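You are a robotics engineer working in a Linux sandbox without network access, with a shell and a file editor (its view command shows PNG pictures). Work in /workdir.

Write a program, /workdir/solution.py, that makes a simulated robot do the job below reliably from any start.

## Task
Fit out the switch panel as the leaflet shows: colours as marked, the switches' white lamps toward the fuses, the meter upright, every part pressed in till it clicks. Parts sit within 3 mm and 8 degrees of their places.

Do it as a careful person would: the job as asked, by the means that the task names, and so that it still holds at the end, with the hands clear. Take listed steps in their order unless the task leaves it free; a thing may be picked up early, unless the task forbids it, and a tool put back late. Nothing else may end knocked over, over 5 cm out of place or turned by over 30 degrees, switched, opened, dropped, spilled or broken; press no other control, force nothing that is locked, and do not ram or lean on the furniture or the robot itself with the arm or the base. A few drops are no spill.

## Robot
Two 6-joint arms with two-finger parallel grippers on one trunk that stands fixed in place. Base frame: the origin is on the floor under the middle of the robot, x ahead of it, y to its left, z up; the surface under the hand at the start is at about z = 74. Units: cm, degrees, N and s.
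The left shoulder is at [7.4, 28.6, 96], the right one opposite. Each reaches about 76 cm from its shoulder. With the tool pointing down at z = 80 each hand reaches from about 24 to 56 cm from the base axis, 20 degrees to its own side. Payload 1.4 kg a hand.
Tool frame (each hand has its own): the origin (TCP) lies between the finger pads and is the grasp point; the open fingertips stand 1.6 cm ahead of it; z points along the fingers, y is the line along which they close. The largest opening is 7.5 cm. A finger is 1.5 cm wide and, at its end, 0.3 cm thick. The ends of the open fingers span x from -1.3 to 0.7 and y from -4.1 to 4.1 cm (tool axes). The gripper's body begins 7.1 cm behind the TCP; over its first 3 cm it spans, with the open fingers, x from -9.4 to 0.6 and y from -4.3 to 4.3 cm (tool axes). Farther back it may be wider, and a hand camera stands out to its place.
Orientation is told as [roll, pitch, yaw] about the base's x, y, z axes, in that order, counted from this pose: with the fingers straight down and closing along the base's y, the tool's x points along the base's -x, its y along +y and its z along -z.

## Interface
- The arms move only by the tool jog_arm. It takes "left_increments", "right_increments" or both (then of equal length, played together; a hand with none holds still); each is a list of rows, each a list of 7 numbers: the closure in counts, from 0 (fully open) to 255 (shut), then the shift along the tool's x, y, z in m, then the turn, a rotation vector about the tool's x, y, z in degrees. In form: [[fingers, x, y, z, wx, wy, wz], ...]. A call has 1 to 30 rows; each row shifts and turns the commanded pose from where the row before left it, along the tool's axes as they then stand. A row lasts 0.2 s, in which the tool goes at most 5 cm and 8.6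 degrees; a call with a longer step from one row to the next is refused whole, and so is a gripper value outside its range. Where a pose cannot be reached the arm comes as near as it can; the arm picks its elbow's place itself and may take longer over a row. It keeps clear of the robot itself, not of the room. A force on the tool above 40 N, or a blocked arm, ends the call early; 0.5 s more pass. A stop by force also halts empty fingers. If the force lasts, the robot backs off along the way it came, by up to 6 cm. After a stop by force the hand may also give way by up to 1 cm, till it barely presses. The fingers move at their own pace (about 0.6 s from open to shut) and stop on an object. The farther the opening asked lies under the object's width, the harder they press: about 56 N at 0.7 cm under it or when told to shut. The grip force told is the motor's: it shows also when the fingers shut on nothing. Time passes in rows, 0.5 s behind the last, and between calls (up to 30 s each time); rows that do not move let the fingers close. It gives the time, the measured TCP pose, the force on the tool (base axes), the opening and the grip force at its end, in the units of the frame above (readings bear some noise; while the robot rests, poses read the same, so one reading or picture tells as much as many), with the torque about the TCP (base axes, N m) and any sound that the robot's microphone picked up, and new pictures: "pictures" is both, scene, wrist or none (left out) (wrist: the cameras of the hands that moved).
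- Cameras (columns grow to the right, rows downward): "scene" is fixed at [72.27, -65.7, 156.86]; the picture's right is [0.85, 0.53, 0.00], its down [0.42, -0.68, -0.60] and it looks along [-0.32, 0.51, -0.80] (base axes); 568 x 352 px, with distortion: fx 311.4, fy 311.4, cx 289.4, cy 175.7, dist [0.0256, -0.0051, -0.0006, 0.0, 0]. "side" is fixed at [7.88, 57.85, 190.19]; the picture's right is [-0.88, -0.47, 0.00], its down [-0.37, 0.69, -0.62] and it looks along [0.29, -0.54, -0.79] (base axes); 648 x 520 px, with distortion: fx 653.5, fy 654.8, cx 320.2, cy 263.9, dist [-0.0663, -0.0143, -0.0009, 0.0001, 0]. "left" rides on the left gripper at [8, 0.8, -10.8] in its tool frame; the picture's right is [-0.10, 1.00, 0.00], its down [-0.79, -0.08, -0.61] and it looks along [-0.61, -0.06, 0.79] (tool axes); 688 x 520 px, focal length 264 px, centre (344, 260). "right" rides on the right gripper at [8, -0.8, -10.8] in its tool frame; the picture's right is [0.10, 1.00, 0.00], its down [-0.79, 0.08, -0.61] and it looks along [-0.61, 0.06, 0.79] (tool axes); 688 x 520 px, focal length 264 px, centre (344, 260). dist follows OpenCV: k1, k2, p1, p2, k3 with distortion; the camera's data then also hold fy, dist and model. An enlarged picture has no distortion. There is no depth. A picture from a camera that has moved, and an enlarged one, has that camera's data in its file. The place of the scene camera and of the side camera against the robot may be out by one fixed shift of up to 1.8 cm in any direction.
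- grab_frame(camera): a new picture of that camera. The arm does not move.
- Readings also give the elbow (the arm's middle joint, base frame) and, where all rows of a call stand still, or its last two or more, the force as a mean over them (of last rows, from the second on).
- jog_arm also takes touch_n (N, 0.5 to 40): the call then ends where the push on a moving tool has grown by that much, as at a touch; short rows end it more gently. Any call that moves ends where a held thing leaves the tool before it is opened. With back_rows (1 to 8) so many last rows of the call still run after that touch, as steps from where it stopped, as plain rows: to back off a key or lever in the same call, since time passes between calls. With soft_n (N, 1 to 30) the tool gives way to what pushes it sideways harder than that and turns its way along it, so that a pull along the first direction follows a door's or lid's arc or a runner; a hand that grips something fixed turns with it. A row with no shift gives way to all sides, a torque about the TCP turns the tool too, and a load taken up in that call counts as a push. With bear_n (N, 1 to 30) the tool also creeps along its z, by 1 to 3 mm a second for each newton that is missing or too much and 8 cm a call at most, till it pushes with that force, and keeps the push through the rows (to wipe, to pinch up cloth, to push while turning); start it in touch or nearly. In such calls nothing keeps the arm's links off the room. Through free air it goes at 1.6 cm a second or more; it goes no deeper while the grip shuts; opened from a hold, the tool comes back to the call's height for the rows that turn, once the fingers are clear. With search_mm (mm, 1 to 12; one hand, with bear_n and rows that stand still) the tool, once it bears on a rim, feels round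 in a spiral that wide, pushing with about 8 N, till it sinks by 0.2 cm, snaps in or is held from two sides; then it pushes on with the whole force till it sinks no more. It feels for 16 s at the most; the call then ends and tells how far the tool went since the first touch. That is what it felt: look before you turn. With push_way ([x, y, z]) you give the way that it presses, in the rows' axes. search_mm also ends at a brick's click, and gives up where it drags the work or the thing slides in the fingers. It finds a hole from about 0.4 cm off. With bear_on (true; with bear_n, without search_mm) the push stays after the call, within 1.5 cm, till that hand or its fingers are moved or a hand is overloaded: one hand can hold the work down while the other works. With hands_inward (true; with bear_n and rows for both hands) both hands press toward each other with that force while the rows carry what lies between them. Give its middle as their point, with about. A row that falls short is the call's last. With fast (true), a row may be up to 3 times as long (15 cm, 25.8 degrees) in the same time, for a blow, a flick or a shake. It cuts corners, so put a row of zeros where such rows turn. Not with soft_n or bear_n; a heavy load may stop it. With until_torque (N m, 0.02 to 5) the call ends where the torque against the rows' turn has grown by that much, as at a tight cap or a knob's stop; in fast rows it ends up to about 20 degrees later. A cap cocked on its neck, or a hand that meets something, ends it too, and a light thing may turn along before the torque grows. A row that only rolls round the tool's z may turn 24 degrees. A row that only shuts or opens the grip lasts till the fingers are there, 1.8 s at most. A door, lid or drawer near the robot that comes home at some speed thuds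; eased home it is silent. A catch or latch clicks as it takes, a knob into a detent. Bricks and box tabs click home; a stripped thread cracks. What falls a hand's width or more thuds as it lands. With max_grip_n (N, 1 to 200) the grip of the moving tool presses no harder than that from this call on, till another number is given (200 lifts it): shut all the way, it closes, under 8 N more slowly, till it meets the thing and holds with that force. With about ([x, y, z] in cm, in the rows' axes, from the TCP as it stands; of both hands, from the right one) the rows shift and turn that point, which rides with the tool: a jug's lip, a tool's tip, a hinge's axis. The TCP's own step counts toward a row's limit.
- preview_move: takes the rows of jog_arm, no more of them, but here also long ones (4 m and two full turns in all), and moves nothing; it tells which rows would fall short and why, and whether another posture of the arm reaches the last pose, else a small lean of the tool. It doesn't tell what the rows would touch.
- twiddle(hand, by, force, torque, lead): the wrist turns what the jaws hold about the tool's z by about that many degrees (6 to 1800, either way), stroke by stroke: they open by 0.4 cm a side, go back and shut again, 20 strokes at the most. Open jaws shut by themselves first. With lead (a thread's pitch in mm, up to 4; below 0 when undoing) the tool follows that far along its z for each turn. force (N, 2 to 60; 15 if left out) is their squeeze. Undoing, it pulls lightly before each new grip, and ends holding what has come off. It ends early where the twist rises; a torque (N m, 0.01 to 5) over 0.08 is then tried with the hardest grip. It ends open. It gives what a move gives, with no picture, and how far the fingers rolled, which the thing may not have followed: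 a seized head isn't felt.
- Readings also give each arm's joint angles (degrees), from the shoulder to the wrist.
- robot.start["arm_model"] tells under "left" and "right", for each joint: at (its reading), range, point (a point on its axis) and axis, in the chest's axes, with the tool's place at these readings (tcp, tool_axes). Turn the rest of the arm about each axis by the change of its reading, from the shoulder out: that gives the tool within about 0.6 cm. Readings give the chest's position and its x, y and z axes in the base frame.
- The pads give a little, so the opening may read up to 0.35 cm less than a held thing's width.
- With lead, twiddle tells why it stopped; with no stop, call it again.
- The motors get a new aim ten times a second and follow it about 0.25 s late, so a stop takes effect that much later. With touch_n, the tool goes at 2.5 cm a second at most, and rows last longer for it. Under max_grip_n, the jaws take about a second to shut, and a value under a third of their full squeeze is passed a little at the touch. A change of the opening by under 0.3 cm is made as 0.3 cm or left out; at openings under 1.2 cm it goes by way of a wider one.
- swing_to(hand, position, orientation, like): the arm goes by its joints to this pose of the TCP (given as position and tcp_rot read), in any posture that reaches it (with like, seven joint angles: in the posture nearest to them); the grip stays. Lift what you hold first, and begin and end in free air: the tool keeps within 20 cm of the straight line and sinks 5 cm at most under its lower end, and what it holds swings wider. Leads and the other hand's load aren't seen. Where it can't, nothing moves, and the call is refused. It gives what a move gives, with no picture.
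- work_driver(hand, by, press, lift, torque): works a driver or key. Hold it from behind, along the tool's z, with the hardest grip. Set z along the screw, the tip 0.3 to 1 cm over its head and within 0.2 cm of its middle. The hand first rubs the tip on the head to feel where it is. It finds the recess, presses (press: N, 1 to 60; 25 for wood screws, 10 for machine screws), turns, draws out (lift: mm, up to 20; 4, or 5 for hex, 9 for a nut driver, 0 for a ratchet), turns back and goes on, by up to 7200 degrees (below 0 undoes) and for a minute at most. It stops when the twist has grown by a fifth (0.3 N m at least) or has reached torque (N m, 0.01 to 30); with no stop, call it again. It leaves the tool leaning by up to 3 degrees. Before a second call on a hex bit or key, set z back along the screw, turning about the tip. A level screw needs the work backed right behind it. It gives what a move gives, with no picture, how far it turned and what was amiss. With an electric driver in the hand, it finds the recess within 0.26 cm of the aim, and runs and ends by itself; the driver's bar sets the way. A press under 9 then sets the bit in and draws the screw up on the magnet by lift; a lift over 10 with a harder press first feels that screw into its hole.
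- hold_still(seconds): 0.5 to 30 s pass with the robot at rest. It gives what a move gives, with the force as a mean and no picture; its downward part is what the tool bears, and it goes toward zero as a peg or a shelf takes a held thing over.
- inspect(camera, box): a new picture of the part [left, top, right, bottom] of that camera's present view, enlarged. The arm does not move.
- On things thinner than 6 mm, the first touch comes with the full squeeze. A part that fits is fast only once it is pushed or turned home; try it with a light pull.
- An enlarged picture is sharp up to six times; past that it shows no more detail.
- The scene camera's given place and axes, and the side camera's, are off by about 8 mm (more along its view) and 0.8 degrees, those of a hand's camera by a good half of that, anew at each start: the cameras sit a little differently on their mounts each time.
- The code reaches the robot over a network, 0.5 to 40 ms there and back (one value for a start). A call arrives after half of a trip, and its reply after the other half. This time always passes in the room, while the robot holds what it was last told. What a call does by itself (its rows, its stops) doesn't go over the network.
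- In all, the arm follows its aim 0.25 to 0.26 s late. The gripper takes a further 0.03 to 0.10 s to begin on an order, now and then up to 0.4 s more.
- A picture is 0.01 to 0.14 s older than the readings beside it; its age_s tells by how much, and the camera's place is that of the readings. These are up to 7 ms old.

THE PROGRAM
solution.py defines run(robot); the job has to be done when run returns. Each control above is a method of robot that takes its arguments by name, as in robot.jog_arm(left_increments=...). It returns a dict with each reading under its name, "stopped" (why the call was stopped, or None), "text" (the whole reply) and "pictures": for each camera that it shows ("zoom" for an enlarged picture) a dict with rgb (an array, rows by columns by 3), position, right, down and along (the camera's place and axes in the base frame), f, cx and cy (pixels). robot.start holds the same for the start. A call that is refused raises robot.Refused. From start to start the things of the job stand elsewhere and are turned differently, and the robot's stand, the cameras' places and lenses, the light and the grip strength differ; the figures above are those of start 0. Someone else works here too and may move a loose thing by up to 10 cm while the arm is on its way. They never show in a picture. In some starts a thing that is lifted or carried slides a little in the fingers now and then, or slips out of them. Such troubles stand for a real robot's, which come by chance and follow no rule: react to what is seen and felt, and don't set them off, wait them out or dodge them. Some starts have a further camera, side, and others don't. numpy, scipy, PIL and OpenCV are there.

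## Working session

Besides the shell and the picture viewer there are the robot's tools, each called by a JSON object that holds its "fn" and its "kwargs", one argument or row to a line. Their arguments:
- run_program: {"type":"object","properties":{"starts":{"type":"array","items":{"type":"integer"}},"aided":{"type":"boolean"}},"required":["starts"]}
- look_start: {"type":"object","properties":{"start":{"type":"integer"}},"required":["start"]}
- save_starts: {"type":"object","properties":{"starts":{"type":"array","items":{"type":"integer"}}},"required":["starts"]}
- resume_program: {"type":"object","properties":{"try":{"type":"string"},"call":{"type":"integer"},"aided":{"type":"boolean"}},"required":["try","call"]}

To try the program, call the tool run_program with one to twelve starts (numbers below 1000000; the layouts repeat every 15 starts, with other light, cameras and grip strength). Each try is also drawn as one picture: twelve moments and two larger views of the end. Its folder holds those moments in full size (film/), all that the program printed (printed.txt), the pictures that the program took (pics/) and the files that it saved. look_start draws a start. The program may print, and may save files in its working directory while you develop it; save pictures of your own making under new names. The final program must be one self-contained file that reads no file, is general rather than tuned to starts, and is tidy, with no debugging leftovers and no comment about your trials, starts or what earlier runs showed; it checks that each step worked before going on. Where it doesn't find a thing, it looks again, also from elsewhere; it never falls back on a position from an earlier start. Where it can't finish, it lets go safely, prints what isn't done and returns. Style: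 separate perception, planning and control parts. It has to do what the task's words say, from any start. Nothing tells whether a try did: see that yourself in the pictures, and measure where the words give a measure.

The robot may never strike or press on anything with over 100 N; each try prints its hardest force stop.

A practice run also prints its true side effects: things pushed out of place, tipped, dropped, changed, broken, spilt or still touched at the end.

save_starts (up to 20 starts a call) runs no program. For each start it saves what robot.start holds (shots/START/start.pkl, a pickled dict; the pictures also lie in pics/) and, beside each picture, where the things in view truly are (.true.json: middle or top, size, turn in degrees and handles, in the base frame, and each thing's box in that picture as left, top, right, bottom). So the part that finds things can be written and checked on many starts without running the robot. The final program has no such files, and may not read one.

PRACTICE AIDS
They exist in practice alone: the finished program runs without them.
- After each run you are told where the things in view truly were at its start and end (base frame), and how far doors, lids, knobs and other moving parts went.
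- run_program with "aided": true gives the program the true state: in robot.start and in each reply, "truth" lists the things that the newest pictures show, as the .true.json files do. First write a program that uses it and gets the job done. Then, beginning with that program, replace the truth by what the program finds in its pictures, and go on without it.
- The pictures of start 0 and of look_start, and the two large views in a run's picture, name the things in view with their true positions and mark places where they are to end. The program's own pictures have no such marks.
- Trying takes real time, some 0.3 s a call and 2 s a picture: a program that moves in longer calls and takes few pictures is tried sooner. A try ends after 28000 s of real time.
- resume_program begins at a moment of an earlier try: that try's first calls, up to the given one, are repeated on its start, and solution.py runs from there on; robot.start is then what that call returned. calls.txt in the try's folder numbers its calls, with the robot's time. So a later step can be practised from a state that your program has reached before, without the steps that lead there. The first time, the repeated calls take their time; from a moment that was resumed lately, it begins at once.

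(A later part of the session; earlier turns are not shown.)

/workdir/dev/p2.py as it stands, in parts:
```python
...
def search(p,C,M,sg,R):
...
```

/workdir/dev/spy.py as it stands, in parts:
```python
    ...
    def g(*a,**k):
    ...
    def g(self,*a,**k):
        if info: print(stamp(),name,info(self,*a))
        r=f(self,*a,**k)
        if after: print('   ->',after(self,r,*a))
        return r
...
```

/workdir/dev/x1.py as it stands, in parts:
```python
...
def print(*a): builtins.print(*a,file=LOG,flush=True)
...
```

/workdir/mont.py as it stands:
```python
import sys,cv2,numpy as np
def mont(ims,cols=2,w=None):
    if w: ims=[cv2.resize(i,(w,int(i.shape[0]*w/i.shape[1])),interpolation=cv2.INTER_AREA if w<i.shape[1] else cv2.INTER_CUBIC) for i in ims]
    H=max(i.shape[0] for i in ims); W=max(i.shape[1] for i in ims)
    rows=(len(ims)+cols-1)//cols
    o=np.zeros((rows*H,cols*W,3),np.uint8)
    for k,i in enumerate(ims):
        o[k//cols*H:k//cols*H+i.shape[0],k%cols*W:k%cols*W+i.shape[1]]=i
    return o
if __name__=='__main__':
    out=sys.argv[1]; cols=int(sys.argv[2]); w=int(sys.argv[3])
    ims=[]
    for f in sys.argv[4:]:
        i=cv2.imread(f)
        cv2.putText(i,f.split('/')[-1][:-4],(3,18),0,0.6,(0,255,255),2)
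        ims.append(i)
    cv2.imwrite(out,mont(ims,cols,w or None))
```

```bash
cd /workdir && cat > dev/picks2.py <<'E'
import sys,re,glob,collections
S=collections.defaultdict(list)
for f in sorted(sum([glob.glob(f'runs/{r}_start*/log.txt') for r in sys.argv[2:]],[])):
    L=open(f).read().split('\n');cur=None
    for i,l in enumerate(L):
        m=re.search(r'carry (.*?) (fit|turn|fetch|\w+) c([\d.]+) (\w+) w([\d.]+) (lean\S+).*tip(.*)',l)
        if m: cur=m
        m=re.search(r'picked open([\d.]+) vs plan (.*)',l)
        if m and cur and re.search(sys.argv[1],cur[1]):
            S[(cur[2],cur[5],cur[6] if cur[2]!='fetch' else '',cur[7].replace('-',' ') if cur[2]!='fetch' else '')].append(float(m[1]))
for k in sorted(S): print(*k,len(S[k]),sorted(S[k])[::max(1,len(S[k])//8)])
E
python3 dev/picks2.py switch 027 028 | cut -c1-200; cat src/h_control.py
```

```text
fetch 3.50   2 [3.49, 3.64]
fit 1.95 lean0>0 [ 0.    0.34  2.63] 3 [1.82, 1.82, 1.82]
fit 1.95 lean12>12 [0.   0.   2.63] 4 [1.81, 1.81, 1.82, 1.84]
fit 1.95 lean15>15 [0.   0.   2.63] 3 [1.8, 1.82, 1.83]
fit 1.95 lean18>18 [0.   0.69 2.92] 1 [1.79]
fit 1.95 lean21>21 [ 0.    0.69  2.92] 1 [1.81]
fit 1.95 lean21>21 [0.   0.   2.63] 1 [1.83]
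fit 1.95 lean24>24 [0.   0.   2.63] 1 [1.82]
fit 1.95 lean27>27 [0.   0.   2.92] 1 [1.81]
fit 1.95 lean3>3 [0.   0.   2.63] 15 [1.8, 1.82, 1.82, 1.82, 1.82, 1.82, 1.82, 1.82, 1.82, 1.82, 1.82, 1.82, 1.83, 1.83, 1.84]
fit 1.95 lean6>6 [0.   0.   2.63] 18 [1.8, 1.81, 1.81, 1.82, 1.82, 1.82, 1.83, 1.83, 1.84]
fit 1.95 lean9>9 [0.   0.   2.63] 14 [1.8, 1.8, 1.81, 1.82, 1.82, 1.82, 1.82, 1.82, 1.82, 1.83, 1.83, 1.83, 1.84, 1.84]
fit 3.36 lean0>0 [0.21 0.   2.63] 2 [3.31, 3.32]
fit 3.36 lean12>12 [0.   0.   2.63] 6 [3.31, 3.32, 3.32, 3.32, 3.33, 3.33]
fit 3.36 lean15>15 [0.   0.   2.63] 1 [3.31]
fit 3.36 lean15>15 [0.21 0.   2.63] 3 [3.31, 3.31, 3.32]
fit 3.36 lean15>15 [0.64 0.   2.63] 1 [3.32]
fit 3.36 lean21>21 [0.43 0.   2.63] 1 [3.76]
fit 3.36 lean3>3 [ 0.21  0.    2.63] 2 [3.32, 3.33]
fit 3.36 lean3>3 [0.   0.   2.63] 6 [3.31, 3.32, 3.32, 3.32, 3.33, 3.33]
fit 3.36 lean3>3 [0.21 0.   2.63] 5 [3.31, 3.31, 3.32, 3.33, 3.33]
fit 3.36 lean6>6 [0.   0.   2.63] 2 [3.33, 3.33]
fit 3.36 lean9>9 [0.   0.   2.63] 1 [3.32]
fit 3.36 lean9>9 [0.21 0.   2.63] 2 [3.32, 3.33]
turn 3.36 lean0>0 [ 0.21  0.    2.63] 2 [3.31, 3.33]
turn 3.36 lean0>0 [0.21 0.   2.63] 3 [3.31, 3.31, 3.33]
turn 3.36 lean27>57 [ 0.43  0.    2.92] 1 [3.31]
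turn 3.36 lean27>57 [0.43 0.   2.92] 1 [3.31]
turn 3.36 lean33>51 [ 0.43  0.    2.92] 1 [3.3]
turn 3.36 lean33>51 [0.43 0.   2.92] 1 [3.32]
turn 3.36 lean36>48 [ 0.21  0.    2.92] 6 [3.3, 3.31, 3.31, 3.32, 3.32, 3.32]
turn 3.36 lean36>48 [ 0.43  0.    2.92] 5 [3.32, 3.32, 3.33, 3.36, 3.36]
turn 3.36 lean36>48 [ 0.64  0.    3.21] 2 [3.32, 3.33]
turn 3.36 lean36>48 [0.21 0.   2.92] 10 [3.3, 3.3, 3.3, 3.31, 3.31, 3.31, 3.32, 3.32, 3.32, 3.33]
turn 3.36 lean39>45 [ 0.43  0.    2.92] 7 [3.31, 3.32, 3.32, 3.32, 4.08, 4.09, 4.1]
turn 3.36 lean42>42 [ 0.43  0.    2.92] 31 [3.31, 3.31, 3.31, 3.32, 3.32, 3.33, 3.33, 3.36, 3.42, 4.07, 4.11]
turn 3.36 lean42>42 [0.43 0.   2.92] 12 [3.31, 3.31, 3.31, 3.32, 3.32, 3.32, 3.33, 3.33, 3.34, 3.35, 3.36, 4.08]
turn 3.36 lean45>39 [ 0.43  0.    2.92] 3 [3.32, 3.33, 3.33]
turn 3.36 lean45>39 [0.43 0.   2.92] 2 [3.31, 3.33]
turn 3.36 lean45>45 [ 0.43  0.    2.92] 1 [3.33]
turn 3.36 lean48>36 [ 0.43  0.    2.92] 3 [3.31, 3.33, 3.33]
turn 3.36 lean51>33 [ 0.43  0.    2.92] 6 [3.31, 3.32, 3.33, 3.33, 3.34, 3.36]
turn 3.36 lean54>30 [0.21 0.   2.63] 1 [4.1]
turn 3.50 lean13>13 [ 0.21  0.    1.75] 2 [3.42, 3.42]
turn 3.50 lean16>16 [ 0.21  0.    1.75] 2 [3.42, 3.43]
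turn 3.50 lean22>22 [0.21 0.   1.75] 3 [3.42, 3.42, 3.42]
turn 3.50 lean25>25 [ 0.21  0.    1.75] 2 [3.42, 3.43]
turn 3.50 lean25>25 [0.21 0.   1.75] 1 [3.44]
turn 3.50 lean30>30 [ 0.21  0.34  1.75] 2 [3.42, 3.44]
turn 3.50 lean36>36 [0.   0.34 1.75] 1 [3.44]
turn 3.50 lean39>39 [ 0.    0.34  1.75] 1 [3.42]
turn 3.50 lean6>6 [ 0.43  0.34  1.75] 19 [3.42, 3.42, 3.42, 3.43, 3.43, 3.44, 3.44, 3.45, 3.45, 3.46]
turn 3.50 lean6>6 [0.43 0.34 1.75] 5 [3.42, 3.42, 3.43, 3.43, 3.45]
turn 3.58 lean27>27 [0.   0.   1.16] 1 [4.11]
turn 3.58 lean45>45 [0.21 0.   1.16] 1 [3.54]
turn 3.58 lean48>48 [0.21 0.   0.58] 1 [3.53]
turn 4.20 lean33>51 [ 0.43  0.    1.46] 1 [4.12]
# =============================================================================================
# Control: one arm
# =============================================================================================

FRICTION_LAG = np.array([0.35, 1.15, 0.45, 0.75, 0.55, 0.5])     # degrees a joint trails its aim
SAG = np.array([0, 0, 0.3, 0, 0, 0])                             # degrees it settles below its aim
SHAKE = 2 * FRICTION_LAG * [1, 1, -1, -1, 1, 1]
YIELD = np.array([0.01, 0.033, 0.033, 0.35, 0.4, 0.4])           # degrees a N m of a push, unread
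NO_FORCE = np.zeros(3)
JABS = (31, 37, 43)                                              # N; a jab is too short to block the arm


class Setback(Exception):
    """A step did not work out."""


class Stop(Setback):
    """The robot has ended a move early."""


class Arm:
    """Drives one arm in joint space, and keeps track of what it has been told.

    The joints are soft: an aim beyond a contact is a force, and a shake frees them of friction.
    """

    def __init__(self, robot, hand, pair):
        self.robot, self.hand, self.pair = robot, hand, pair
        self.chain = Chain(robot.start, hand)
        self.wood = WOOD
        self.closure = 0
        self.grip = None
        self.clicks = 0
        self.note(robot.start)
        self.aim = self.q

    def note(self, reply):
        self.reply = reply
        self.q = self.chain.read_joints(reply)
        self.opening = reply[self.hand + "_opening"]

    def order(self, control, **arguments):
        """Calls one of the robot's controls, and takes in its readings and sounds."""
        reply = control(**arguments)
        self.clicks += "snap" in reply["text"] or "click" in reply["text"]
        if self.hand + "_position" in reply:
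            self.note(reply)
        return reply

    @property
    def tool(self):
        return self.chain.tool(self.q)

    def reset_aim(self):
        """Makes the last joint readings the robot's aim, whatever it was before."""
        self.aim = np.clip(self.q, JOINT_LOW - 1, JOINT_HIGH + 1)
        T = self.chain.nominal(self.aim)
        angles = Rotation.from_matrix(T[:3, :3] @ TOOL_DOWN).as_euler("xyz", degrees=True)
        try:
            self.order(self.robot.swing_to, hand=self.hand, position=T[:3, 3].tolist(),
                       orientation=angles.tolist(), like=list(self.reply[self.hand + "_joint angles"]))
        except self.robot.Refused as refusal:
            print(f"The {self.hand} arm keeps its aim: {refusal}")

    def play(self, aims, **options):
        """Runs through joint aims, one a row."""
        if not np.all(np.isfinite(aims)):
            raise Setback("a pose is out of reach")
        for first in range(0, len(aims), 30):
            chunk = np.array(aims[first:first + 30])
            poses = self.chain.nominal(np.r_[[self.aim], chunk])
            rows = [[int(self.closure), *(step[3:] / 100).tolist(), *step[:3].tolist()]
                    for step in twist_of(inv(poses[:-1]) @ poses[1:])]
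            reply = self.order(self.robot.jog_arm, **{self.hand + "_increments": rows}, **options)
            self.aim = chunk[-1]
            if reply["stopped"] or "out of reach" in reply["text"]:
                for arm in self.pair.values():
                    arm.note(reply)
                    arm.reset_aim()
                raise Stop(reply["stopped"] or "a pose is out of reach")

    def paced(self, waypoints, step):
        """Aims along straight legs in joint space, at most step cm and 2 step degrees apart."""
        if not np.all(np.isfinite(waypoints)):
            raise Setback("a pose is out of reach")
        legs = zip([self.aim] + list(waypoints), waypoints)
        path = np.concatenate([[self.aim]] + [np.linspace(a, b, 61)[1:] for a, b in legs])
        poses = self.chain.nominal(path)
        moves = twist_of(inv(poses[:-1]) @ poses[1:])
        effort = np.r_[0, np.cumsum(np.maximum(np.linalg.norm(moves[:, :3], axis=1) / 2,
                                               np.linalg.norm(moves[:, 3:], axis=1)) / step + 1e-9)]
        count = int(effort[-1]) + 2
        weights = np.minimum(np.minimum(np.arange(count), np.arange(count)[::-1]) + 1, 2)
        marks = np.cumsum(weights) / weights.sum() * effort[-1]
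        return list(np.stack([np.interp(marks, effort, joint) for joint in path.T], axis=1))

    def move(self, waypoints, settle=True, step=3.8):
        """Goes through joint angles in free air."""
        aims = self.paced([q - SAG for q in waypoints], step)
        self.play(aims + [aims[-1] + (-1) ** i * (1 - i / 12) * SHAKE for i in range(13 * settle)])

    def aim_for(self, T, force=NO_FORCE, point=None):
        """The aim at which the tool, standing at T, pushes with this force at a point."""
        q = self.chain.joints_for(T)
        load = torques(self.chain, q, T[:3, 3] if point is None else point, force)
        return q + load * (1 / STIFFNESS + YIELD) - SAG

    def pushing_tool(self, force, point):
        """The tool's pose while it pushes so."""
        return self.chain.tool(self.q - YIELD * torques(self.chain, self.q, point, force))

    def glide(self, legs, shake=0.5, rest=6):
        """Goes slowly through pairs of an aim and a number of rows, under a shake that dies away."""
        aims = [self.aim]
        for aim, rows in legs:
            aims += list(np.linspace(aims[-1], aim, rows + 1)[1:])
        shakes = np.r_[np.full(len(aims) - 1, shake), np.linspace(shake, 0, rest + 1)[1:]]
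        aims = aims[1:] + [aims[-1]] * rest
        self.play([aim + (-1) ** i * size * SHAKE for i, (aim, size) in enumerate(zip(aims, shakes))])

    def slide_to(self, T, force=NO_FORCE, point=None, pace=0.4):
        """Takes the tool along a straight line, and ends pushing with a force."""
        start = self.chain.tool(self.aim + SAG)
        change = np.r_[rotvec(T[:3, :3] @ start[:3, :3].T), T[:3, 3] - start[:3, 3]]
        rows = int(max(np.linalg.norm(change[3:]) / pace, np.linalg.norm(change[:3]) / 3)) + 3
        between = [about(start[:3, 3], nudge(change * k / rows)) @ start for k in range(1, rows)]
        aims = [self.aim_for(tool) for tool in between]
        legs = [(aim, 1) for aim in aims if np.all(np.isfinite(aim))]
        self.glide(legs + [(self.aim_for(T), rows - len(legs)), (self.aim_for(T, force, point), 3)])

    def reach(self, T, tolerance=0.1, tries=2):
        """Slides the tool to a pose in free air, and makes up for what the readings say it misses."""
        self.slide_to(T)
        for _ in range(tries):
            miss = self.chain.joints_for(T) - self.q
            if np.linalg.norm(apply(self.tool, TIP) - apply(T, TIP)) < tolerance:
                break
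            self.glide([(self.aim + 0.7 * np.clip(miss, -FRICTION_LAG, FRICTION_LAG), 2)], shake=0.8, rest=8)

    def bear_down(self, touch, point, travel):
        """Presses on a point that may sink so far: harder and harder till a click, at last in jabs."""
        clicks, top, force = self.clicks, point[2], 0

        def aim(force):
            return self.aim_for(shift(point) @ touch.stance, -force * EZ, point)

        for harder in [*np.linspace(0, touch.strength, 4)[1:], *JABS]:
            if self.clicks > clicks:
                break
            if not force:
                force = 3
                self.slide_to(shift(point) @ touch.stance, -force * EZ, point)
            sunk = top - (self.pushing_tool(-force * EZ, point) @ inv(touch.stance))[2, 3]
            point, steady = np.r_[point[:2], top - np.clip(sunk, 0, travel)], min(harder, touch.strength)
            try:
                if steady > force:
                    self.glide([(aim(steady), 2 + int(steady - force) // 3)], shake=0.25, rest=3)
                force = steady
                if harder > steady and self.clicks == clicks:
                    self.play([aim(steady + share * (harder - steady)) for share in (0.6, 1, 1, 0.5, 0)], fast=True)
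            except Stop:
                force = 0
        self.glide([(aim(0), 3 + int(force / 4))], shake=0, rest=1)

    def set_opening(self, opening, **options):
        self.closure = round(255 * np.clip(1 - opening / WIDEST, 0, 1))
        self.play([self.aim] * 3, **options)

    def view(self, picture):
        lens = np.array([[picture["f"], 0, picture["cx"] - 0.5], [0, picture["f"], picture["cy"] - 0.5],
                         [0, 0, 1]])
        tool = self.tool
        return View(np.asarray(picture["rgb"]), lens, tool @ self.chain.mount, self.wood,
                    hand_blinds(tool, self.opening))

    def framing(self):
        """The geometry of the camera's whole view from here, without taking a picture."""
        return self.view(self.robot.start["pictures"][self.hand])

    def look(self):
        return self.view(self.order(self.robot.grab_frame, camera=self.hand)["pictures"][self.hand])

    def look_at(self, points, border=8):
        """An enlarged view of these points."""
        whole = self.framing()
        pixels = np.clip(whole.project(points), 0, whole.size)
        middle = (pixels.min(axis=0) + pixels.max(axis=0)) / 2
        zoom = np.clip(np.min(whole.size / (np.ptp(pixels, axis=0) + 2 * border)), 1.05, 6)
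        half = whole.size / zoom / 2
        middle = np.clip(middle, half, whole.size - half)
        box = np.r_[np.ceil(middle - half), np.floor(middle + half)].astype(int).tolist()
        return self.view(self.order(self.robot.inspect, camera=self.hand, box=box)["pictures"]["zoom"])
```

```bash
cd /workdir && for s in 30 31 34; do echo == $s; grep -B14 -A9 "does not stand" runs/028_start$s/log.txt | cut -c1-170; done; echo; grep -h -E "enter|press" runs/028*/log.txt | head -0; python3 - <<'E'
import glob,re
for f in sorted(glob.glob('/workdir/runs/028_start*/log.txt')):
    out=[];cur=''
    for l in open(f):
        m=re.search(r'carry (.*?) (fit|turn|fetch)',l)
        if m: cur=m[1]
        m=re.search(r'enter .* depth([-\d.]+)',l)
        if m and cur.endswith('fuse'): out.append(cur[0]+m[1])
    print(f[-10:-8],*out)
E
```

```text
== 30
   press left lean21 str24 top79.72 travel0.06 clicks0 3:79.30 8:79.19 16:79.08 24:78.96 3:79.28 3:79.24
[550s c217 r922 p101] STEP push_home orange fuse
   f35 panel [-0.05  0.11  0.16 -0.04  0.08 -0.06]
   f36 plugg orange fuse su0.43 sh0.82 in1.0 [-0.74 13.19 -2.37  0.02 -0.04  0.72] 
   f37 stuck orange fuse su0.60 sh1.00 in1.0 [25.96 10.37 -8.    0.08  0.49  0.67] 
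   f38 panel [-0.06  0.07 -0.19  0.05 -0.13 -0.04]
   f39 plugg orange fuse su0.58 sh0.90 in0.6 [-0.6   8.37 -2.2   0.01 -0.01  0.05] 
   f40 stuck orange fuse su0.57 sh0.99 in1.0 [24.42  7.87 -7.49  0.11  0.43  0.61] 
   f41 panel [-0.05 -0.07 -0.01  0.06  0.03  0.01]
   f42 plugg orange fuse su0.39 sh0.96 in1.0 [ 0.62 14.84 -1.25 -0.15 -0.08  0.84] 
   f43 stuck orange fuse su0.46 sh0.95 in1.0 [ 0.57 15.78 -1.1  -0.08 -0.03  0.77] 
   f44 panel [-0.17 -0.03  0.19 -0.15  0.32  0.03]
   f45 plugg orange fuse su0.41 sh1.00 in1.0 [-0.71 11.75 -0.73 -0.07  0.05  0.89] 
   f46 stuck orange fuse su0.46 sh0.99 in1.0 [-0.78 15.88 -1.52 -0.07  0.01  0.78] 
Setback: the orange fuse does not stand in its place
[576s c226 r951 p106] seek_panel 
   f47 panel [-0.13  0.04 -0.08  0.1  -0.32  0.04]
[583s c229 r958 p106] STEP advance orange fuse
   f48 track orange fuse su0.48 sh0.69 in1.0 [-1.08  0.54  1.27 -0.07 -0.1   0.07] 
   f49 recognise none ['orange fuse'] [51.75  0.62 79.29]
[588s c232 r969 p111] seek 1 (array([51.75,  0.62, 79.29]),)
   f50 recognise none ['orange fuse'] [51.95 -0.46 74.6 ]
   f51 recognise none ['orange fuse'] [53.35 -4.08 74.6 ]
   f52 recognise none ['orange fuse'] [52.01  1.69 74.6 ]
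== 31
[920s c358 r1356 p113] insert 
   f70 held_ yellow fuse su-0.70 sh0.92 in0.9 [-0.02  0.06  0.01 -0.01 -0.01 -0.01] 
   f71 panel [ 0.02 -0.15 -0.01  0.01 -0.12 -0.11]
   -> enter [1. 1.] depth0.64 rel[-0.73  0.09 -0.16 -0.25  0.01 -0.72] lean56
[958s c371 r1416 p113] STEP push_home yellow fuse
   f72 panel [-0.14 -0.14 -0.09  0.13  0.03 -0.07]
   f73 plugg yellow fuse su-1.00 sh0.01 in1.0 [-0.02 -0.03 -0.    0.   -0.    0.7 ] UNSURE
   f74 stuck yellow fuse su-1.00 sh0.05 in0.9 [-24.1   -2.87   0.61   0.24  -0.08   0.74] UNSURE
   f75 panel [-0.04  0.05  0.1  -0.08  0.01 -0.08]
   f76 plugg yellow fuse su-1.00 sh0.00 in0.5 [0. 0. 0. 0. 0. 0.] UNSURE
   f77 stuck yellow fuse su-1.00 sh0.15 in1.0 [ 24.97 -35.03  -4.39  -0.2    0.21   0.92] UNSURE
   f78 panel [-0.   -0.07 -0.06 -0.06  0.05 -0.05]
   f79 plugg yellow fuse su-1.00 sh0.00 in0.5 [ 0.  0.  0.  0. -0.  0.] UNSURE
   f80 stuck yellow fuse su-1.00 sh0.14 in1.0 [26.63 27.53  3.03  0.5   0.23  0.9 ] UNSURE
Setback: the yellow fuse does not stand in its place
[983s c379 r1441 p117] seek_panel 
   f81 panel [ 0.02 -0.05  0.07  0.03 -0.02 -0.03]
[989s c381 r1445 p118] STEP advance yellow fuse
   f82 recognise none ['yellow fuse'] [ 53.01 -11.67  79.06]
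[994s c383 r1452 p120] seek 1 (array([ 53.01, -11.67,  79.06]),)
   f83 recognise none ['yellow fuse'] [ 50.56 -12.7   74.6 ]
   f84 recognise none ['yellow fuse'] [ 50.24 -11.34  74.6 ]
   f85 recognise none ['yellow fuse'] [52.9  -9.94 74.6 ]
   f86 recognise none ['yellow fuse'] [ 50.72 -13.16  74.6 ]
== 34
[587s c221 r925 p107] insert 
   f42 held_ red fuse su0.02 sh0.91 in0.9 [ 0.01 -0.05 -0.01  0.   -0.   -0.  ] 
   f43 panel [-0.04  0.1   0.08 -0.07 -0.14 -0.15]
   -> enter [-1.  1.] depth0.63 rel[-0.98 -0.    0.21 -0.01 -0.18 -0.71] lean56
[622s c233 r978 p107] STEP push_home red fuse
   f44 panel [-0.17  0.03  0.12 -0.09  0.02 -0.13]
   f45 plugg red fuse su-1.00 sh0.00 in0.4 [ 0.  0.  0. -0. -0.  0.] UNSURE
   f46 stuck red fuse su-1.00 sh0.03 in1.0 [ -0.93 -14.63  -5.5   -0.25   0.05   0.68] UNSURE
   f47 panel [-0.06 -0.06 -0.18  0.13 -0.04 -0.06]
   f48 plugg red fuse su-1.00 sh0.00 in0.5 [0. 0. 0. 0. 0. 0.] UNSURE
   f49 stuck red fuse su-1.00 sh0.11 in1.0 [25.47 26.08  1.51 -0.1   0.27  0.84] UNSURE
   f50 panel [ 0.04  0.13  0.08 -0.07  0.05 -0.08]
   f51 plugg red fuse su-1.00 sh0.00 in0.5 [0. 0. 0. 0. 0. 0.] UNSURE
   f52 stuck red fuse su-1.00 sh0.10 in1.0 [ 15.91 -26.35   2.33   0.41   0.2    0.77] UNSURE
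Setback: the red fuse does not stand in its place
[648s c241 r1006 p111] seek_panel 
   f53 panel [ 0.04  0.02 -0.02  0.02 -0.01  0.03]
[656s c244 r1012 p111] STEP advance red fuse
   f54 recognise none ['red fuse'] [58.33 11.57 79.07]
[660s c246 r1021 p113] seek 1 (array([58.33, 11.57, 79.07]),)
   f55 recog red fuse su0.61 sh0.99 in0.8 [-0.   -1.   -0.   56.96 11.64 78.07] 
   -> missing []
[669s c249 r1035 p120] carry red fuse turn c4.8 left w1.88 lean18>18 at[56.96 11.64] to[34.07 26.4 ] tip[0.   0.   0.59]
   f56 track red fuse su-0.52 sh0.99 in0.5 [-0.58  0.26 -0.16 -0.19  0.01 -0.03] 

28 o0.61 r0.61 b0.64 y0.63
29 o0.76 r0.66 b0.69 y0.69
30 o0.66 o0.67 r0.64 b0.24 b0.49 y0.67
31 o0.81 r0.53 b0.54 y0.64 y0.52
32 o0.63 r0.72 b0.63 y0.47
33 o0.69 r0.59 b0.52 y0.72
34 o0.59 r0.63 r0.70 b0.48 y0.57
35 o0.56 r0.64 b0.48 y0.48
36 o0.61 r0.60 b0.69 y0.54
37 o0.49 b0.67 y0.47
38 o0.68 r0.64 b0.64 y0.65
39 o0.46 r0.66 b0.48 y0.51
```

```bash
cd /workdir && R=runs/028_start; python3 mont.py v/a.png 4 420 ${R}31/f070.jpg ${R}31/f071.jpg ${R}31/f072.jpg ${R}31/f075.jpg ${R}34/f042.jpg ${R}34/f043.jpg ${R}34/f044.jpg ${R}34/f055.jpg ${R}30/f032.jpg ${R}30/f034.jpg ${R}30/f036.jpg ${R}30/f043.jpg; grep -B22 "does not stand" runs/028_start30/log.txt | head -9 | cut -c1-170;  grep -B22 "does not stand" runs/028_start31/log.txt | head -9 | cut -c1-170; grep -B22 "does not stand" runs/028_start34/log.txt | head -9 | cut -c1-170
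```

```text
   -> enter [1. 1.] depth0.66 rel[-0.94  0.13  0.    0.12 -0.35 -0.74] lean56
[471s c180 r836 p100] STEP push_home orange fuse
   f32 panel [-0.15  0.02  0.11 -0.03  0.01 -0.05]
   f33 plugg orange fuse su0.29 sh1.00 in0.6 [1.66 1.11 0.8  0.12 0.02 0.06] 
   f34 panel [-0.07  0.07  0.   -0.    0.09 -0.08]
   TEXT ['stopped in row 5 (left hand): the arm was blocked; the commanded pose is now the measured one']
   TEXT ['stopped in row 4 (left hand): the arm was blocked; the commanded pose is now the measured one']
   TEXT ['stopped in row 3 (left hand): the arm was blocked; the commanded pose is now the measured one']
   press left lean21 str24 top79.72 travel0.06 clicks0 3:79.30 8:79.19 16:79.08 24:78.96 3:79.28 3:79.24
   f65 track yellow fuse su0.52 sh0.91 in1.0 [-0.85 -0.12  0.09  0.01  0.07 -0.05] 
[884s c342 r1317 p111] carry yellow fuse fit c0.0 right w1.88 lean33>57 at[ 35.19 -34.96] to[ 53.13 -11.66] tip[ 0.   -0.08  1.49]
   f66 track yellow fuse su0.76 sh0.76 in1.0 [ 0.27 -0.22  0.11 -0.07  0.12 -0.03] 
   f67 track yellow fuse su0.78 sh0.88 in1.0 [-0.02  0.57  0.29 -0.02  0.14  0.02] 
   reach miss [-0.06  0.18  0.22]
   f68 track yellow fuse su0.78 sh0.85 in1.0 [-0.08 -0.14  0.21 -0.09  0.06  0.04] 
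   f69 held_ yellow fuse su0.76 sh0.78 in0.9 [-0.02  0.12  0.01 -0.03 -0.01 -0.03] 
   -> picked open1.79 vs plan [-0.07 -0.74  0.09 -0.3   0.03  0.21]
[920s c358 r1356 p113] insert 
   f37 held_ red fuse su0.58 sh1.00 in0.9 [-0.08 -0.01 -0.02  0.   -0.    0.  ] 
[553s c206 r889 p104] STEP advance red fuse
   f38 track red fuse su0.71 sh1.00 in1.0 [-0.68  0.03 -0.34  0.03  0.03 -0.05] 
[553s c207 r891 p105] carry red fuse fit c0.0 left w1.88 lean33>57 at[34.89  1.89] to[58.48 11.49] tip[ 0.   -0.08  1.49]
   f39 track red fuse su0.77 sh0.99 in1.0 [-0.01  0.21 -0.02 -0.1   0.09  0.05] 
   f40 track red fuse su0.76 sh0.97 in1.0 [-0.08  0.03 -0.06 -0.07  0.03  0.05] 
   f41 held_ red fuse su0.76 sh1.00 in0.9 [-0.02  0.07 -0.01 -0.01 -0.    0.03] 
   -> picked open1.79 vs plan [-0.03 -0.3   0.06 -0.15  0.    0.12]
[587s c221 r925 p107] insert 
```

View /workdir/v/a.png

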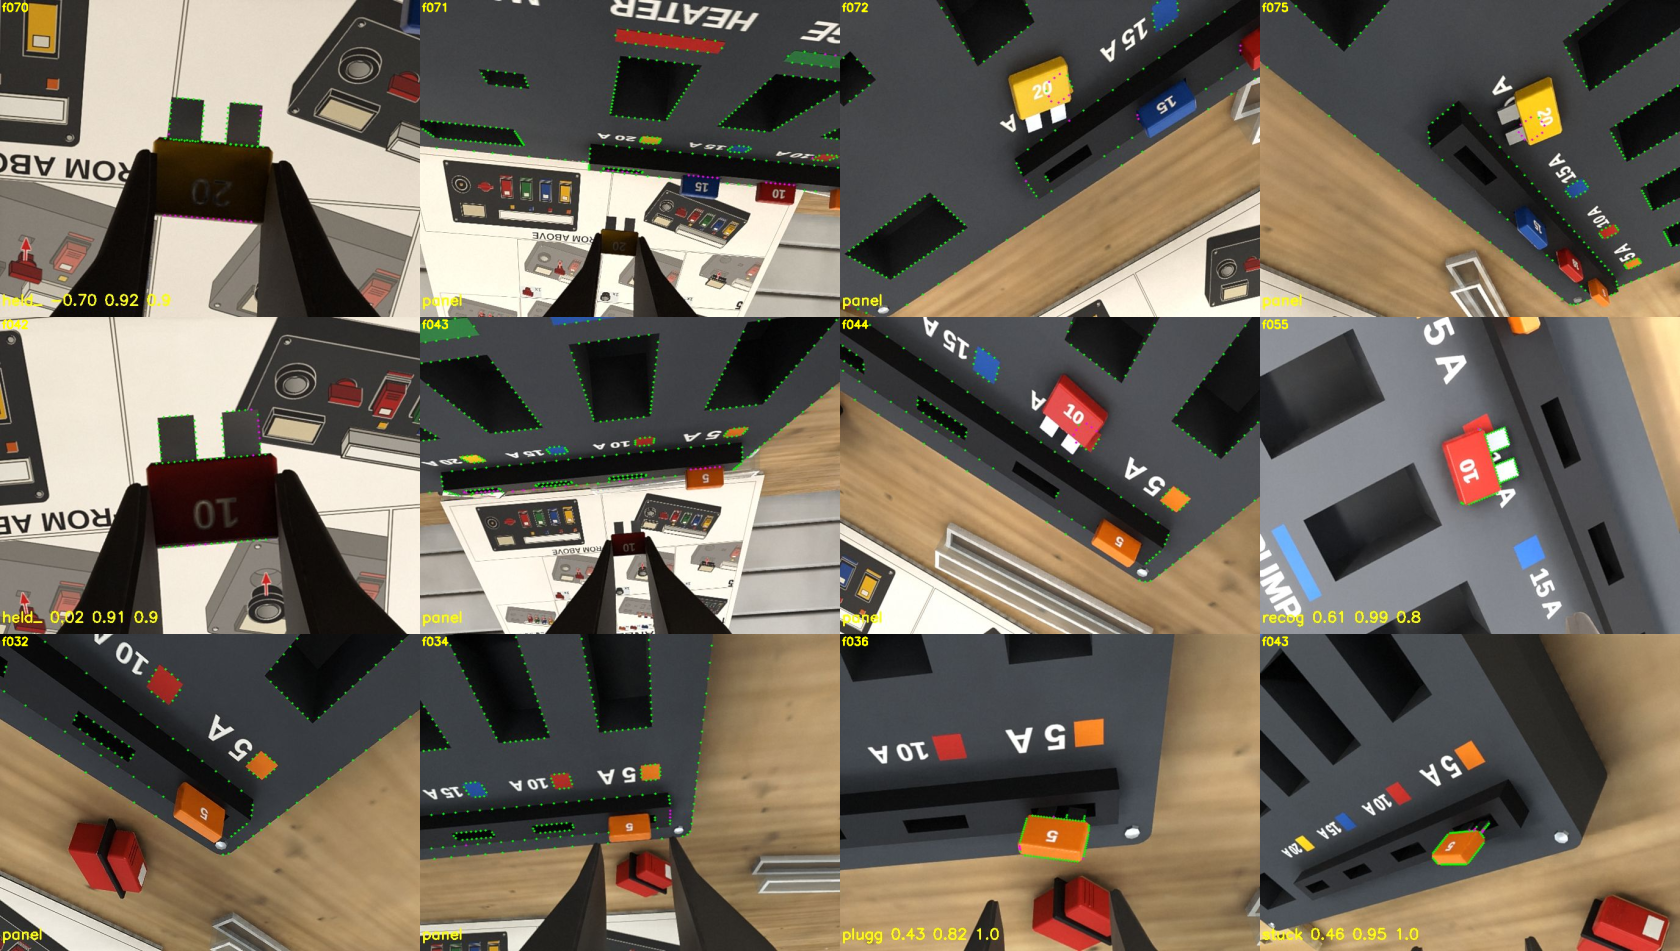

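```bash
cd /workdir && cat > dev/enters.py <<'E'
import glob,re,sys,numpy as np
rows=[]
for f in sorted(sum([glob.glob(f'runs/{r}_start*/log.txt') for r in sys.argv[2:]],[])):
    cur='';L=open(f).read().split('\n')
    for i,l in enumerate(L):
        m=re.search(r'carry (.*?) (fit|turn|fetch) c\S+ (\w+)',l)
        if m: cur=m[1];h=m[3]
        m=re.search(r'enter \[(.*?)\] depth([-\d.]+) rel\[(.*?)\] lean(\d+)',l)
        if m and re.search(sys.argv[1],cur):
            nx=[x for x in L[i+1:i+6] if 'plugg' in x]
            pl=re.search(r'\[(.*?)\]',nx[0])[1].split() if nx and 'UNSURE' not in nx[0] else None
            pn=[x for x in L[i+1:i+4] if ' panel ' in x and '[' in x]
            pn=re.search(r'\[(.*?)\]',pn[0])[1].split()[3:5] if pn and 'STEP' in L[i+1] else ['nan']*2
            print(f[6:8],f[-10:-8],cur[0],h[0],*[f'{float(x):+.0f}' for x in m[1].split()],'d',m[2],'xy',*m[3].split()[3:5],'l',m[4],'pl',pl and (pl[3],pl[5]),'pan',*pn)
E
python3 dev/enters.py 'fuse$' 028 | sort -k5,6 | tr -d "'(,)" ; grep -n "def entries" -A48 src/g3_transfers.py; cat src/f3_recognising.py | sed -n '/^def held_finding/,$p'
```

```text
28 28 b r +1 +1 d 0.64 xy -0.12 -0.28 l 55 pl 0.01 0.28 pan 0.02 -0.03
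28 28 r r +1 +1 d 0.61 xy 0.09 -0.19 l 56 pl 0.02 0.21 pan -0.01 0.02
28 28 y r +1 +1 d 0.63 xy 0.12 -0.15 l 56 pl 0.02 0.29 pan 0.01 0.02
28 29 r r +1 +1 d 0.66 xy 0.08 -0.35 l 56 pl 0.12 0.06 pan 0.08 0.05
28 30 b l +1 +1 d 0.49 xy 0.15 0.02 l 57 pl -0.05 0.46 pan -0.01 0.02
28 30 o l +1 +1 d 0.67 xy -0.04 0.07 l 58 pl 0.01 0.3 pan 0.04 -0.02
28 30 o r +1 +1 d 0.66 xy 0.12 -0.35 l 56 pl 0.12 0.06 pan -0.03 0.01
28 30 r r +1 +1 d 0.64 xy 0.11 -0.21 l 56 pl -0.02 0.27 pan 0. 0.02
28 30 y r +1 +1 d 0.67 xy 0.1 -0.17 l 56 pl 0. 0.29 pan -0. 0.02
28 31 b r +1 +1 d 0.54 xy -0.09 -0.1 l 56 pl -0.01 0.36 pan 0.03 0.03
28 31 r r +1 +1 d 0.53 xy -0.1 -0.2 l 56 pl -0.01 0.39 pan -0.05 -0.02
28 31 y r +1 +1 d 0.52 xy -0.05 -0.19 l 56 pl 0. 0.39 pan 0. -0.04
28 31 y r +1 +1 d 0.64 xy -0.25 0.01 l 56 pl None pan 0.13 0.03
28 32 b r +1 +1 d 0.63 xy -0.12 -0.24 l 56 pl -0.01 0.27 pan -0.11 -0.06
28 32 o r +1 +1 d 0.63 xy 0.01 -0.26 l 56 pl 0. 0.2 pan -0.04 0.04
28 32 y r +1 +1 d 0.47 xy 0.01 -0.17 l 59 pl -0.02 0.11 pan 0.11 -0.1
28 33 b r +1 +1 d 0.52 xy -0.08 -0.12 l 56 pl -0.01 0.38 pan -0.04 -0.02
28 33 r r +1 +1 d 0.59 xy -0.17 -0.28 l 56 pl -0.01 0.29 pan 0.08 -0.01
28 34 r l +1 +1 d 0.70 xy -0.16 0.02 l 57 pl -0.01 0.27 pan -0.06 -0.1
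28 34 y r +1 +1 d 0.57 xy 0.11 -0.16 l 56 pl 0.01 0.33 pan 0.07 0.04
28 36 b r +1 +1 d 0.69 xy 0.14 -0.29 l 56 pl 0.2 0.13 pan 0.08 -0.01
28 36 r r +1 +1 d 0.60 xy -0.1 -0.22 l 68 pl 0.01 0.35 pan 0.15 -0.09
28 36 y r +1 +1 d 0.54 xy 0.13 -0.21 l 68 pl 0. 0.45 pan 0.15 -0.22
28 37 o r +1 +1 d 0.49 xy -0.04 -0.16 l 68 pl 0.01 -0.04 pan 0.02 0.04
28 37 y r +1 +1 d 0.47 xy -0.04 -0.3 l 56 pl -0.01 0. pan 0.06 0.02
28 38 b r +1 +1 d 0.64 xy 0.11 -0.26 l 56 pl 0.23 0.13 pan -0.05 -0.02
28 38 r r +1 +1 d 0.64 xy 0.06 -0.31 l 56 pl 0.17 0.17 pan 0.04 -0.
28 39 b r +1 +1 d 0.48 xy -0.08 -0.22 l 56 pl -0. 0.38 pan 0.01 0.01
28 39 o r +1 +1 d 0.46 xy -0.08 0.02 l 56 pl -0.01 0.12 pan 0.01 0.05
28 39 r r +1 +1 d 0.66 xy 0.16 -0.32 l 56 pl 0.24 0.15 pan 0.08 0.01
28 39 y r +1 +1 d 0.51 xy 0.02 -0.22 l 56 pl 0. 0.33 pan 0.02 -0.06
28 28 o l -1 +1 d 0.61 xy 0.1 -0.65 l 58 pl -0. 0.33 pan 0.05 -0.21
28 29 b r -1 +1 d 0.69 xy -0.08 -0.06 l 57 pl 0.01 0.26 pan 0.06 0.04
28 29 o r -1 +1 d 0.76 xy -0.02 -0. l 57 pl -0. 0.18 pan -0.05 -0.05
28 29 y r -1 +1 d 0.69 xy 0. 0.05 l 57 pl 0. 0.25 pan 0.06 0.03
28 30 b l -1 +1 d 0.24 xy 0.15 -0.24 l 55 pl None pan nan nan
28 31 o r -1 +1 d 0.81 xy 0. -0.14 l 56 pl -0.01 0.15 pan -0.11 -0.04
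28 32 r r -1 +1 d 0.72 xy -0.02 -0.05 l 56 pl 0. 0.18 pan 0.11 -0.03
28 33 o r -1 +1 d 0.69 xy 0.07 -0.03 l 56 pl -0. -0.19 pan -0.1 -0.02
28 33 y r -1 +1 d 0.72 xy 0.15 0.04 l 56 pl -0. 0.25 pan 0.02 -0.02
28 34 b l -1 +1 d 0.48 xy 0.02 -0.03 l 56 pl -0.01 0.4 pan -0.05 -0.06
28 34 o l -1 +1 d 0.59 xy 0.09 -0.22 l 55 pl 0.01 -0.13 pan -0.01 -0.15
28 34 r l -1 +1 d 0.63 xy -0.01 -0.18 l 56 pl None pan -0.09 0.02
28 35 b l -1 +1 d 0.48 xy -0.02 -0.1 l 68 pl 0. 0.25 pan -0.11 -0.31
28 35 o l -1 +1 d 0.56 xy -0.01 -0.38 l 56 pl -0.01 -0.06 pan 0. -0.21
28 35 r l -1 +1 d 0.64 xy -0.18 -0.2 l 56 pl -0.23 0.18 pan 0.01 -0.
28 35 y l -1 +1 d 0.48 xy 0.01 -0.43 l 56 pl 0.01 -0.01 pan -0.13 -0.04
28 36 o l -1 +1 d 0.61 xy -0.07 -0.3 l 56 pl -0.07 0.07 pan -0. -0.
28 37 b r -1 +1 d 0.67 xy 0.03 0.01 l 56 pl 0.01 0.26 pan -0.01 0.03
28 38 o r -1 +1 d 0.68 xy -0.01 0.06 l 57 pl 0. 0.26 pan -0. 0.01
28 38 y r -1 +1 d 0.65 xy -0.02 0.09 l 56 pl 0. 0.25 pan 0.06 0.02
281:def entries(chain, bodies, grip, mouth):
282-    """The possible ways in for a part as it sits in the hand, the easiest first."""
283-    kind = grip.kind
284-    slants = [np.eye(4)] + [turn(axis, angle) for axis in (EX, EY) for angle in (-3, 3)]
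285-    slants += [turn(EX, COVER_SLANT)] * kind.over
286-    ends = list(itertools.product(slants, (0.75, 0.6, 0.45)))
287-    costs = grip.costs(chain, bodies, np.array([mouth @ slant @ shift(-depth * EZ) for slant, depth in ends]))
288-    costs += [0.3 * (slant is not slants[0]) + 0.75 - depth for slant, depth in ends]
289-    ways = [Entry(kind, signs, *ends[np.argmin(costs)]) for signs in SIGNS]
290-    costs = costs.min() + grip.costs(chain, bodies, np.array([mouth @ way.swept for way in ways]))
291-    return [ways[k] for k in np.argsort(costs) if np.isfinite(costs[k])]
def held_finding(kind, guess, view, tool):
    """The fit of a part in the hand; it may have slid or swung, and its colours may be in shade."""
    options = dict(least_support=-0.6, known=True, axes=tool[:3, :3])
    best = best_of(Finding(kind, guess, view, PINCHED, reach, **options) for reach in (0.25, 0.7))
    if best.share < 0.8:
        moves = [nudge(twist * size) for twist in np.diag([0, 18, 0, 0.5, 0, 0.5])[[1, 3, 5]] for size in (-2, -1, 1, 2)]
        other = best_of(Finding(kind, tool @ about(TIP, move) @ inv(tool) @ guess, view, SLIPPED, **options) for move in moves)
        if other.sure and other.score > best.score + 0.1:
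            return other
    unmoved = Finding(kind, guess, view, GRIPPED, 0.12, **options)
    return unmoved if unmoved.sure and unmoved.share > best.share - 0.06 else best


def plugged_finding(kind, panel, view):
    """The fit of a part that stands in its place in the panel, at whatever depth."""
    guesses = [panel @ kind.mouth @ shift(-depth * EZ) for depth in np.arange(kind.depth, 0, -0.35)]
    return best_of(Finding(kind, T, view, PLUGGED, 0.25, known=kind.clear, axes=panel[:3, :3]) for T in guesses)


def stands_in(kind, T):
    """Whether a part with this pose in the panel's frame has gone into its place, and straight."""
    slant = np.abs(T[2, :2])
    return np.all((slant < 0.12) & (slant * kind.plug < 0.38)) and T[2, 3] < kind.mouth[2, 3] - 0.2


def stuck_finding(kind, panel, view):
    """The fit of a part that has stuck at a slant in the mouth of its place."""
    return best_of(Finding(kind, panel @ kind.mouth @ turn(axis, angle) @ shift(-0.2 * EZ), view, LEANING)
                   for axis in (EX, EY) for angle in (-24, -12, 12, 24))


def near_panel(panel, view):
    """The panel's pose as this view shows it, if it has stayed about where it was; else None."""
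    for spread, reaches, least in (([0.6, 0.6, 1.2, 0.4, 0.4, 0.15], (0.25, 0.12, 0.07), 35),
                                   ([0.6, 0.6, 4, 1.5, 1.5, 0.15], (1.5, 1, 0.7, 0.4, 0.25, 0.12, 0.07), 55)):
        fit = fit_shape(PANEL, panel, [view], spread, reaches)
        if fit.count > least and fit.share > np.interp(fit.count, [50, 100], [0.8, 0.62]):
            return fit.pose
    return None


def settled(kind, T):
    """The pose in which a part that is let go in this pose, just over the table, comes to rest."""
    rest = rest_pose(kind.shape, -T[2, :3])
    tipped = align(T[:3, :3] @ rest[2, :3], EZ) @ T[:3, :3]
    return pose(tipped @ rest[:3, :3].T, [*apply(T, kind.shape.centre)[:2], TABLE]) @ rest


def grounded(kind, T):
    """A part's pose as seen, rid of the slight errors that would have it hang over the table or sink in."""
    foot = foot_of(kind, T) - TABLE
    if abs(foot) > 0.7:
        return T
    rest = settled(kind, T)
    return rest if angle_between(rest[2, :3], T[2, :3]) < 6 else shift(-foot * EZ) @ T
```

```bash
cd /workdir && for a in "29 red" "36 blue" "38 blue" "38 red" "39 red" "35 red" "36 orange"; do set -- $a; echo "== $a"; grep -E "plugg $2 fuse|stuck $2 fuse|press |RESULT $2 fuse" runs/028_start$1/log.txt | awk "/plugg $2/{p=1} p{print} /RESULT/{exit}" | cut -c1-150; done; grep -n "^PLUGGED\|^LEANING\|^GRIPPED\|^PINCHED\|^SLIPPED" src/*.py; grep -n "def measure_fitted" -A36 src/i_looking.py; grep -n "^class Entry" -A26 src/g3_transfers.py
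```

```text
== 29 red
   f41 plugg red fuse su0.51 sh1.00 in0.5 [1.17 0.69 1.18 0.12 0.   0.06] 
   press left lean21 str24 top79.73 travel0.06 clicks0 3:79.32 8:79.26 16:79.19 24:79.06 3:79.28 3:79.28
   f44 plugg red fuse su0.69 sh0.94 in0.8 [ 1.85 -2.22  0.24  0.02 -0.02  0.36] 
   press left lean21 str24 top80.03 travel0.36 clicks1 3:79.55 8:79.53
   -> RESULT red fuse done=True proud=0.00 panel[47.6  -5.03] -90.1
== 36 blue
   f52 plugg blue fuse su0.50 sh0.91 in0.6 [ 0.72  0.53  0.43  0.2  -0.05  0.13] 
   press right lean5 str28 top79.78 travel0.13 clicks0 3:79.25 9:79.15 18:79.03 28:78.83 28:78.79 3:79.25
   f55 plugg blue fuse su0.63 sh0.87 in1.0 [ 6.31  0.44  0.02 -0.01  0.08  0.44] 
   press right lean6 str27 top80.11 travel0.44 clicks1 3:79.45 9:79.39 18:79.05
   -> RESULT blue fuse done=True proud=0.00 panel[ 47.38 -14.61] -89.4
== 38 blue
   f75 plugg blue fuse su0.47 sh1.00 in0.6 [ 0.85  0.76  0.56  0.23 -0.06  0.13] 
   press right lean9 str26 top79.80 travel0.13 clicks1 3:79.25 9:79.23 18:79.22 26:79.04 26:79.03 3:79.24
   -> RESULT blue fuse done=True proud=0.00 panel[ 48.52 -15.  ] -90.1
== 38 red
   f59 plugg red fuse su0.55 sh1.00 in0.7 [ 1.17  0.47  0.08  0.17 -0.11  0.17] 
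   press right lean13 str26 top79.82 travel0.17 clicks1 3:79.23 9:79.23 17:79.16 26:79.00 26:78.99
   -> RESULT red fuse done=True proud=0.00 panel[ 48.51 -15.03] -90.1
== 39 red
   f50 plugg red fuse su0.60 sh1.00 in0.6 [ 1.03  0.55  0.3   0.24 -0.09  0.15] 
   press right lean14 str26 top79.79 travel0.15 clicks1 3:79.34 9:79.36 17:79.25 26:79.16 26:79.10 3:79.24
   -> RESULT red fuse done=True proud=0.00 panel[ 49.08 -15.36] -90.1
== 35 red
   f45 plugg red fuse su0.62 sh1.00 in0.7 [ 1.01 -0.65 -0.44 -0.23 -0.09  0.18] 
   press left lean5 str28 top79.83 travel0.18 clicks1 3:79.40 9:79.33 19:79.11 28:79.01
   -> RESULT red fuse done=True proud=0.00 panel[47.33  9.72] -89.6
== 36 orange
   f26 plugg orange fuse su0.37 sh1.00 in0.6 [ 1.12 -1.06 -0.83 -0.07  0.    0.07] 
   press right lean15 str25 top79.69 travel0.07 clicks0 3:79.09 8:79.01 17:78.89 25:78.60 25:78.57 3:79.06
   f29 plugg orange fuse su0.44 sh0.99 in0.9 [ 0.91  2.06 -1.75 -0.02 -0.04  0.3 ] 
   press right lean15 str25 top79.94 travel0.30 clicks1 3:79.47 8:79.40 17:79.27
   -> RESULT orange fuse done=True proud=0.00 panel[ 47.39 -14.54] -89.9
src/f3_recognising.py:8:LEANING = [25, 25, 25, 1, 1, 0.3]
src/f3_recognising.py:9:GRIPPED = [0.3, 0.3, 0.3, 0.02, 0.02, 0.02]
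src/f3_recognising.py:10:PINCHED = [2, 4, 2, 0.25, 0.1, 0.25]
src/f3_recognising.py:11:SLIPPED = [12, 25, 12, 0.6, 0.2, 0.6]
src/f3_recognising.py:12:PLUGGED = [4, 4, 2, 0.12, 0.12, 0.8]
239:    def measure_fitted(self, kind):
240-        """Finds out how a part stands in its place; if it does not, it counts as loose or lost."""
241-        scene = self.scene
242-        place = scene.panel @ scene.fitted[kind]
243-        points, stuck = apply(place, kind.skin), []
244-        for arm in self.close_views(kind, points[points[:, 2] > points[:, 2].max() - 0.3], (40, 55)):
245-            reach = kind.shape.radius + 3
246-            view = arm.look_at(place[:3, 3] + corners([-reach, -reach, 0.8], [reach, reach, 2]))
247-            panel = near_panel(scene.panel, view.with_blinds(scene.part_blinds()))
248-            if panel is None:
249-                panel = near_panel(scene.panel, arm.look().with_blinds(scene.part_blinds()))
250-            if panel is None:
251-                raise Setback("the panel is not where it was")
252-            scene.panel, view = levelled(panel), view.with_blinds(scene.blinds(without=kind))
253-            finding = plugged_finding(kind, panel, view)
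254-            if finding.sure and stands_in(kind, inv(panel) @ finding.pose):
255-                scene.fitted[kind] = inv(panel) @ finding.pose
256-                return
257-            stuck += [finding, stuck_finding(kind, panel, view)]
258-        del scene.fitted[kind]
259-        scene.lost[kind] = apply(place, kind.shape.centre)
260-        finding = best_of(finding for finding in stuck if finding.sure)
261-        if finding:
262-            scene.loose[kind] = finding.pose
263-        raise Setback(f"the {kind.name} does not stand in its place")
263:class Entry:
264-    """A way into a hole or over the rail, in the frame of its mouth.
265-
266-    The part is tilted so that one corner leads; that corner is set down inside the hole and swept
267-    into the hole's own corner, and there the part is righted and lowered.
268-    """
269-
270-    def __init__(self, kind, signs, slant=np.eye(4), depth=0.75):
271-        way = np.r_[signs, 0.0]
272-        lead = np.array([0.5, 0.2] if kind.over else [0.22, 0.22])
273-        slopes = np.minimum(np.degrees(lead / kind.plug), 9) * signs
274-        self.tilt = about(way * [*kind.plug / 2, 0], pose(rot([-slopes[1], slopes[0], 0])))
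275-        self.way = -way if kind.over else way
276-        self.first = shift(-self.way * [*np.minimum(kind.plug / 2, 0.3), 0]) @ self.tilt
277-        self.swept = shift(0.15 * self.way - (lead[0] + 0.03) * EZ) @ self.tilt
278-        self.slant, self.last = slant, slant @ shift(-depth * EZ)
279-
280-
281-def entries(chain, bodies, grip, mouth):
282-    """The possible ways in for a part as it sits in the hand, the easiest first."""
283-    kind = grip.kind
284-    slants = [np.eye(4)] + [turn(axis, angle) for axis in (EX, EY) for angle in (-3, 3)]
285-    slants += [turn(EX, COVER_SLANT)] * kind.over
286-    ends = list(itertools.product(slants, (0.75, 0.6, 0.45)))
287-    costs = grip.costs(chain, bodies, np.array([mouth @ slant @ shift(-depth * EZ) for slant, depth in ends]))
288-    costs += [0.3 * (slant is not slants[0]) + 0.75 - depth for slant, depth in ends]
289-    ways = [Entry(kind, signs, *ends[np.argmin(costs)]) for signs in SIGNS]
```

```bash
cd /workdir && R=runs/028_start; python3 - <<'E'
import cv2,numpy as np
R='/workdir/runs/028_start'
fs=[(29,41),(29,44),(36,52),(38,75),(38,59),(39,50),(35,45),(30,33)]
ims=[]
for s,n in fs:
    im=cv2.imread(f'{R}{s}/f{n:03d}.jpg');g=(im[...,1]>200)&(im[...,0]<90)&(im[...,2]<90);g[470:]=0
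    y,x=np.nonzero(g);cx,cy=int(np.median(x)),int(np.median(y))
    c=cv2.getRectSubPix(im,(170,150),(cx,cy));c=np.clip(255*(c/255.)**.55,0,255).astype(np.uint8);c=cv2.resize(c,None,fx=2.4,fy=2.4,interpolation=cv2.INTER_CUBIC);cv2.putText(c,f'{s} {n}',(3,20),0,.7,(0,255,255),2);ims.append(c)
cv2.imwrite('/workdir/v/a.png',np.vstack([np.hstack(ims[:4]),np.hstack(ims[4:])]))
E
```

```text
(no output)
```

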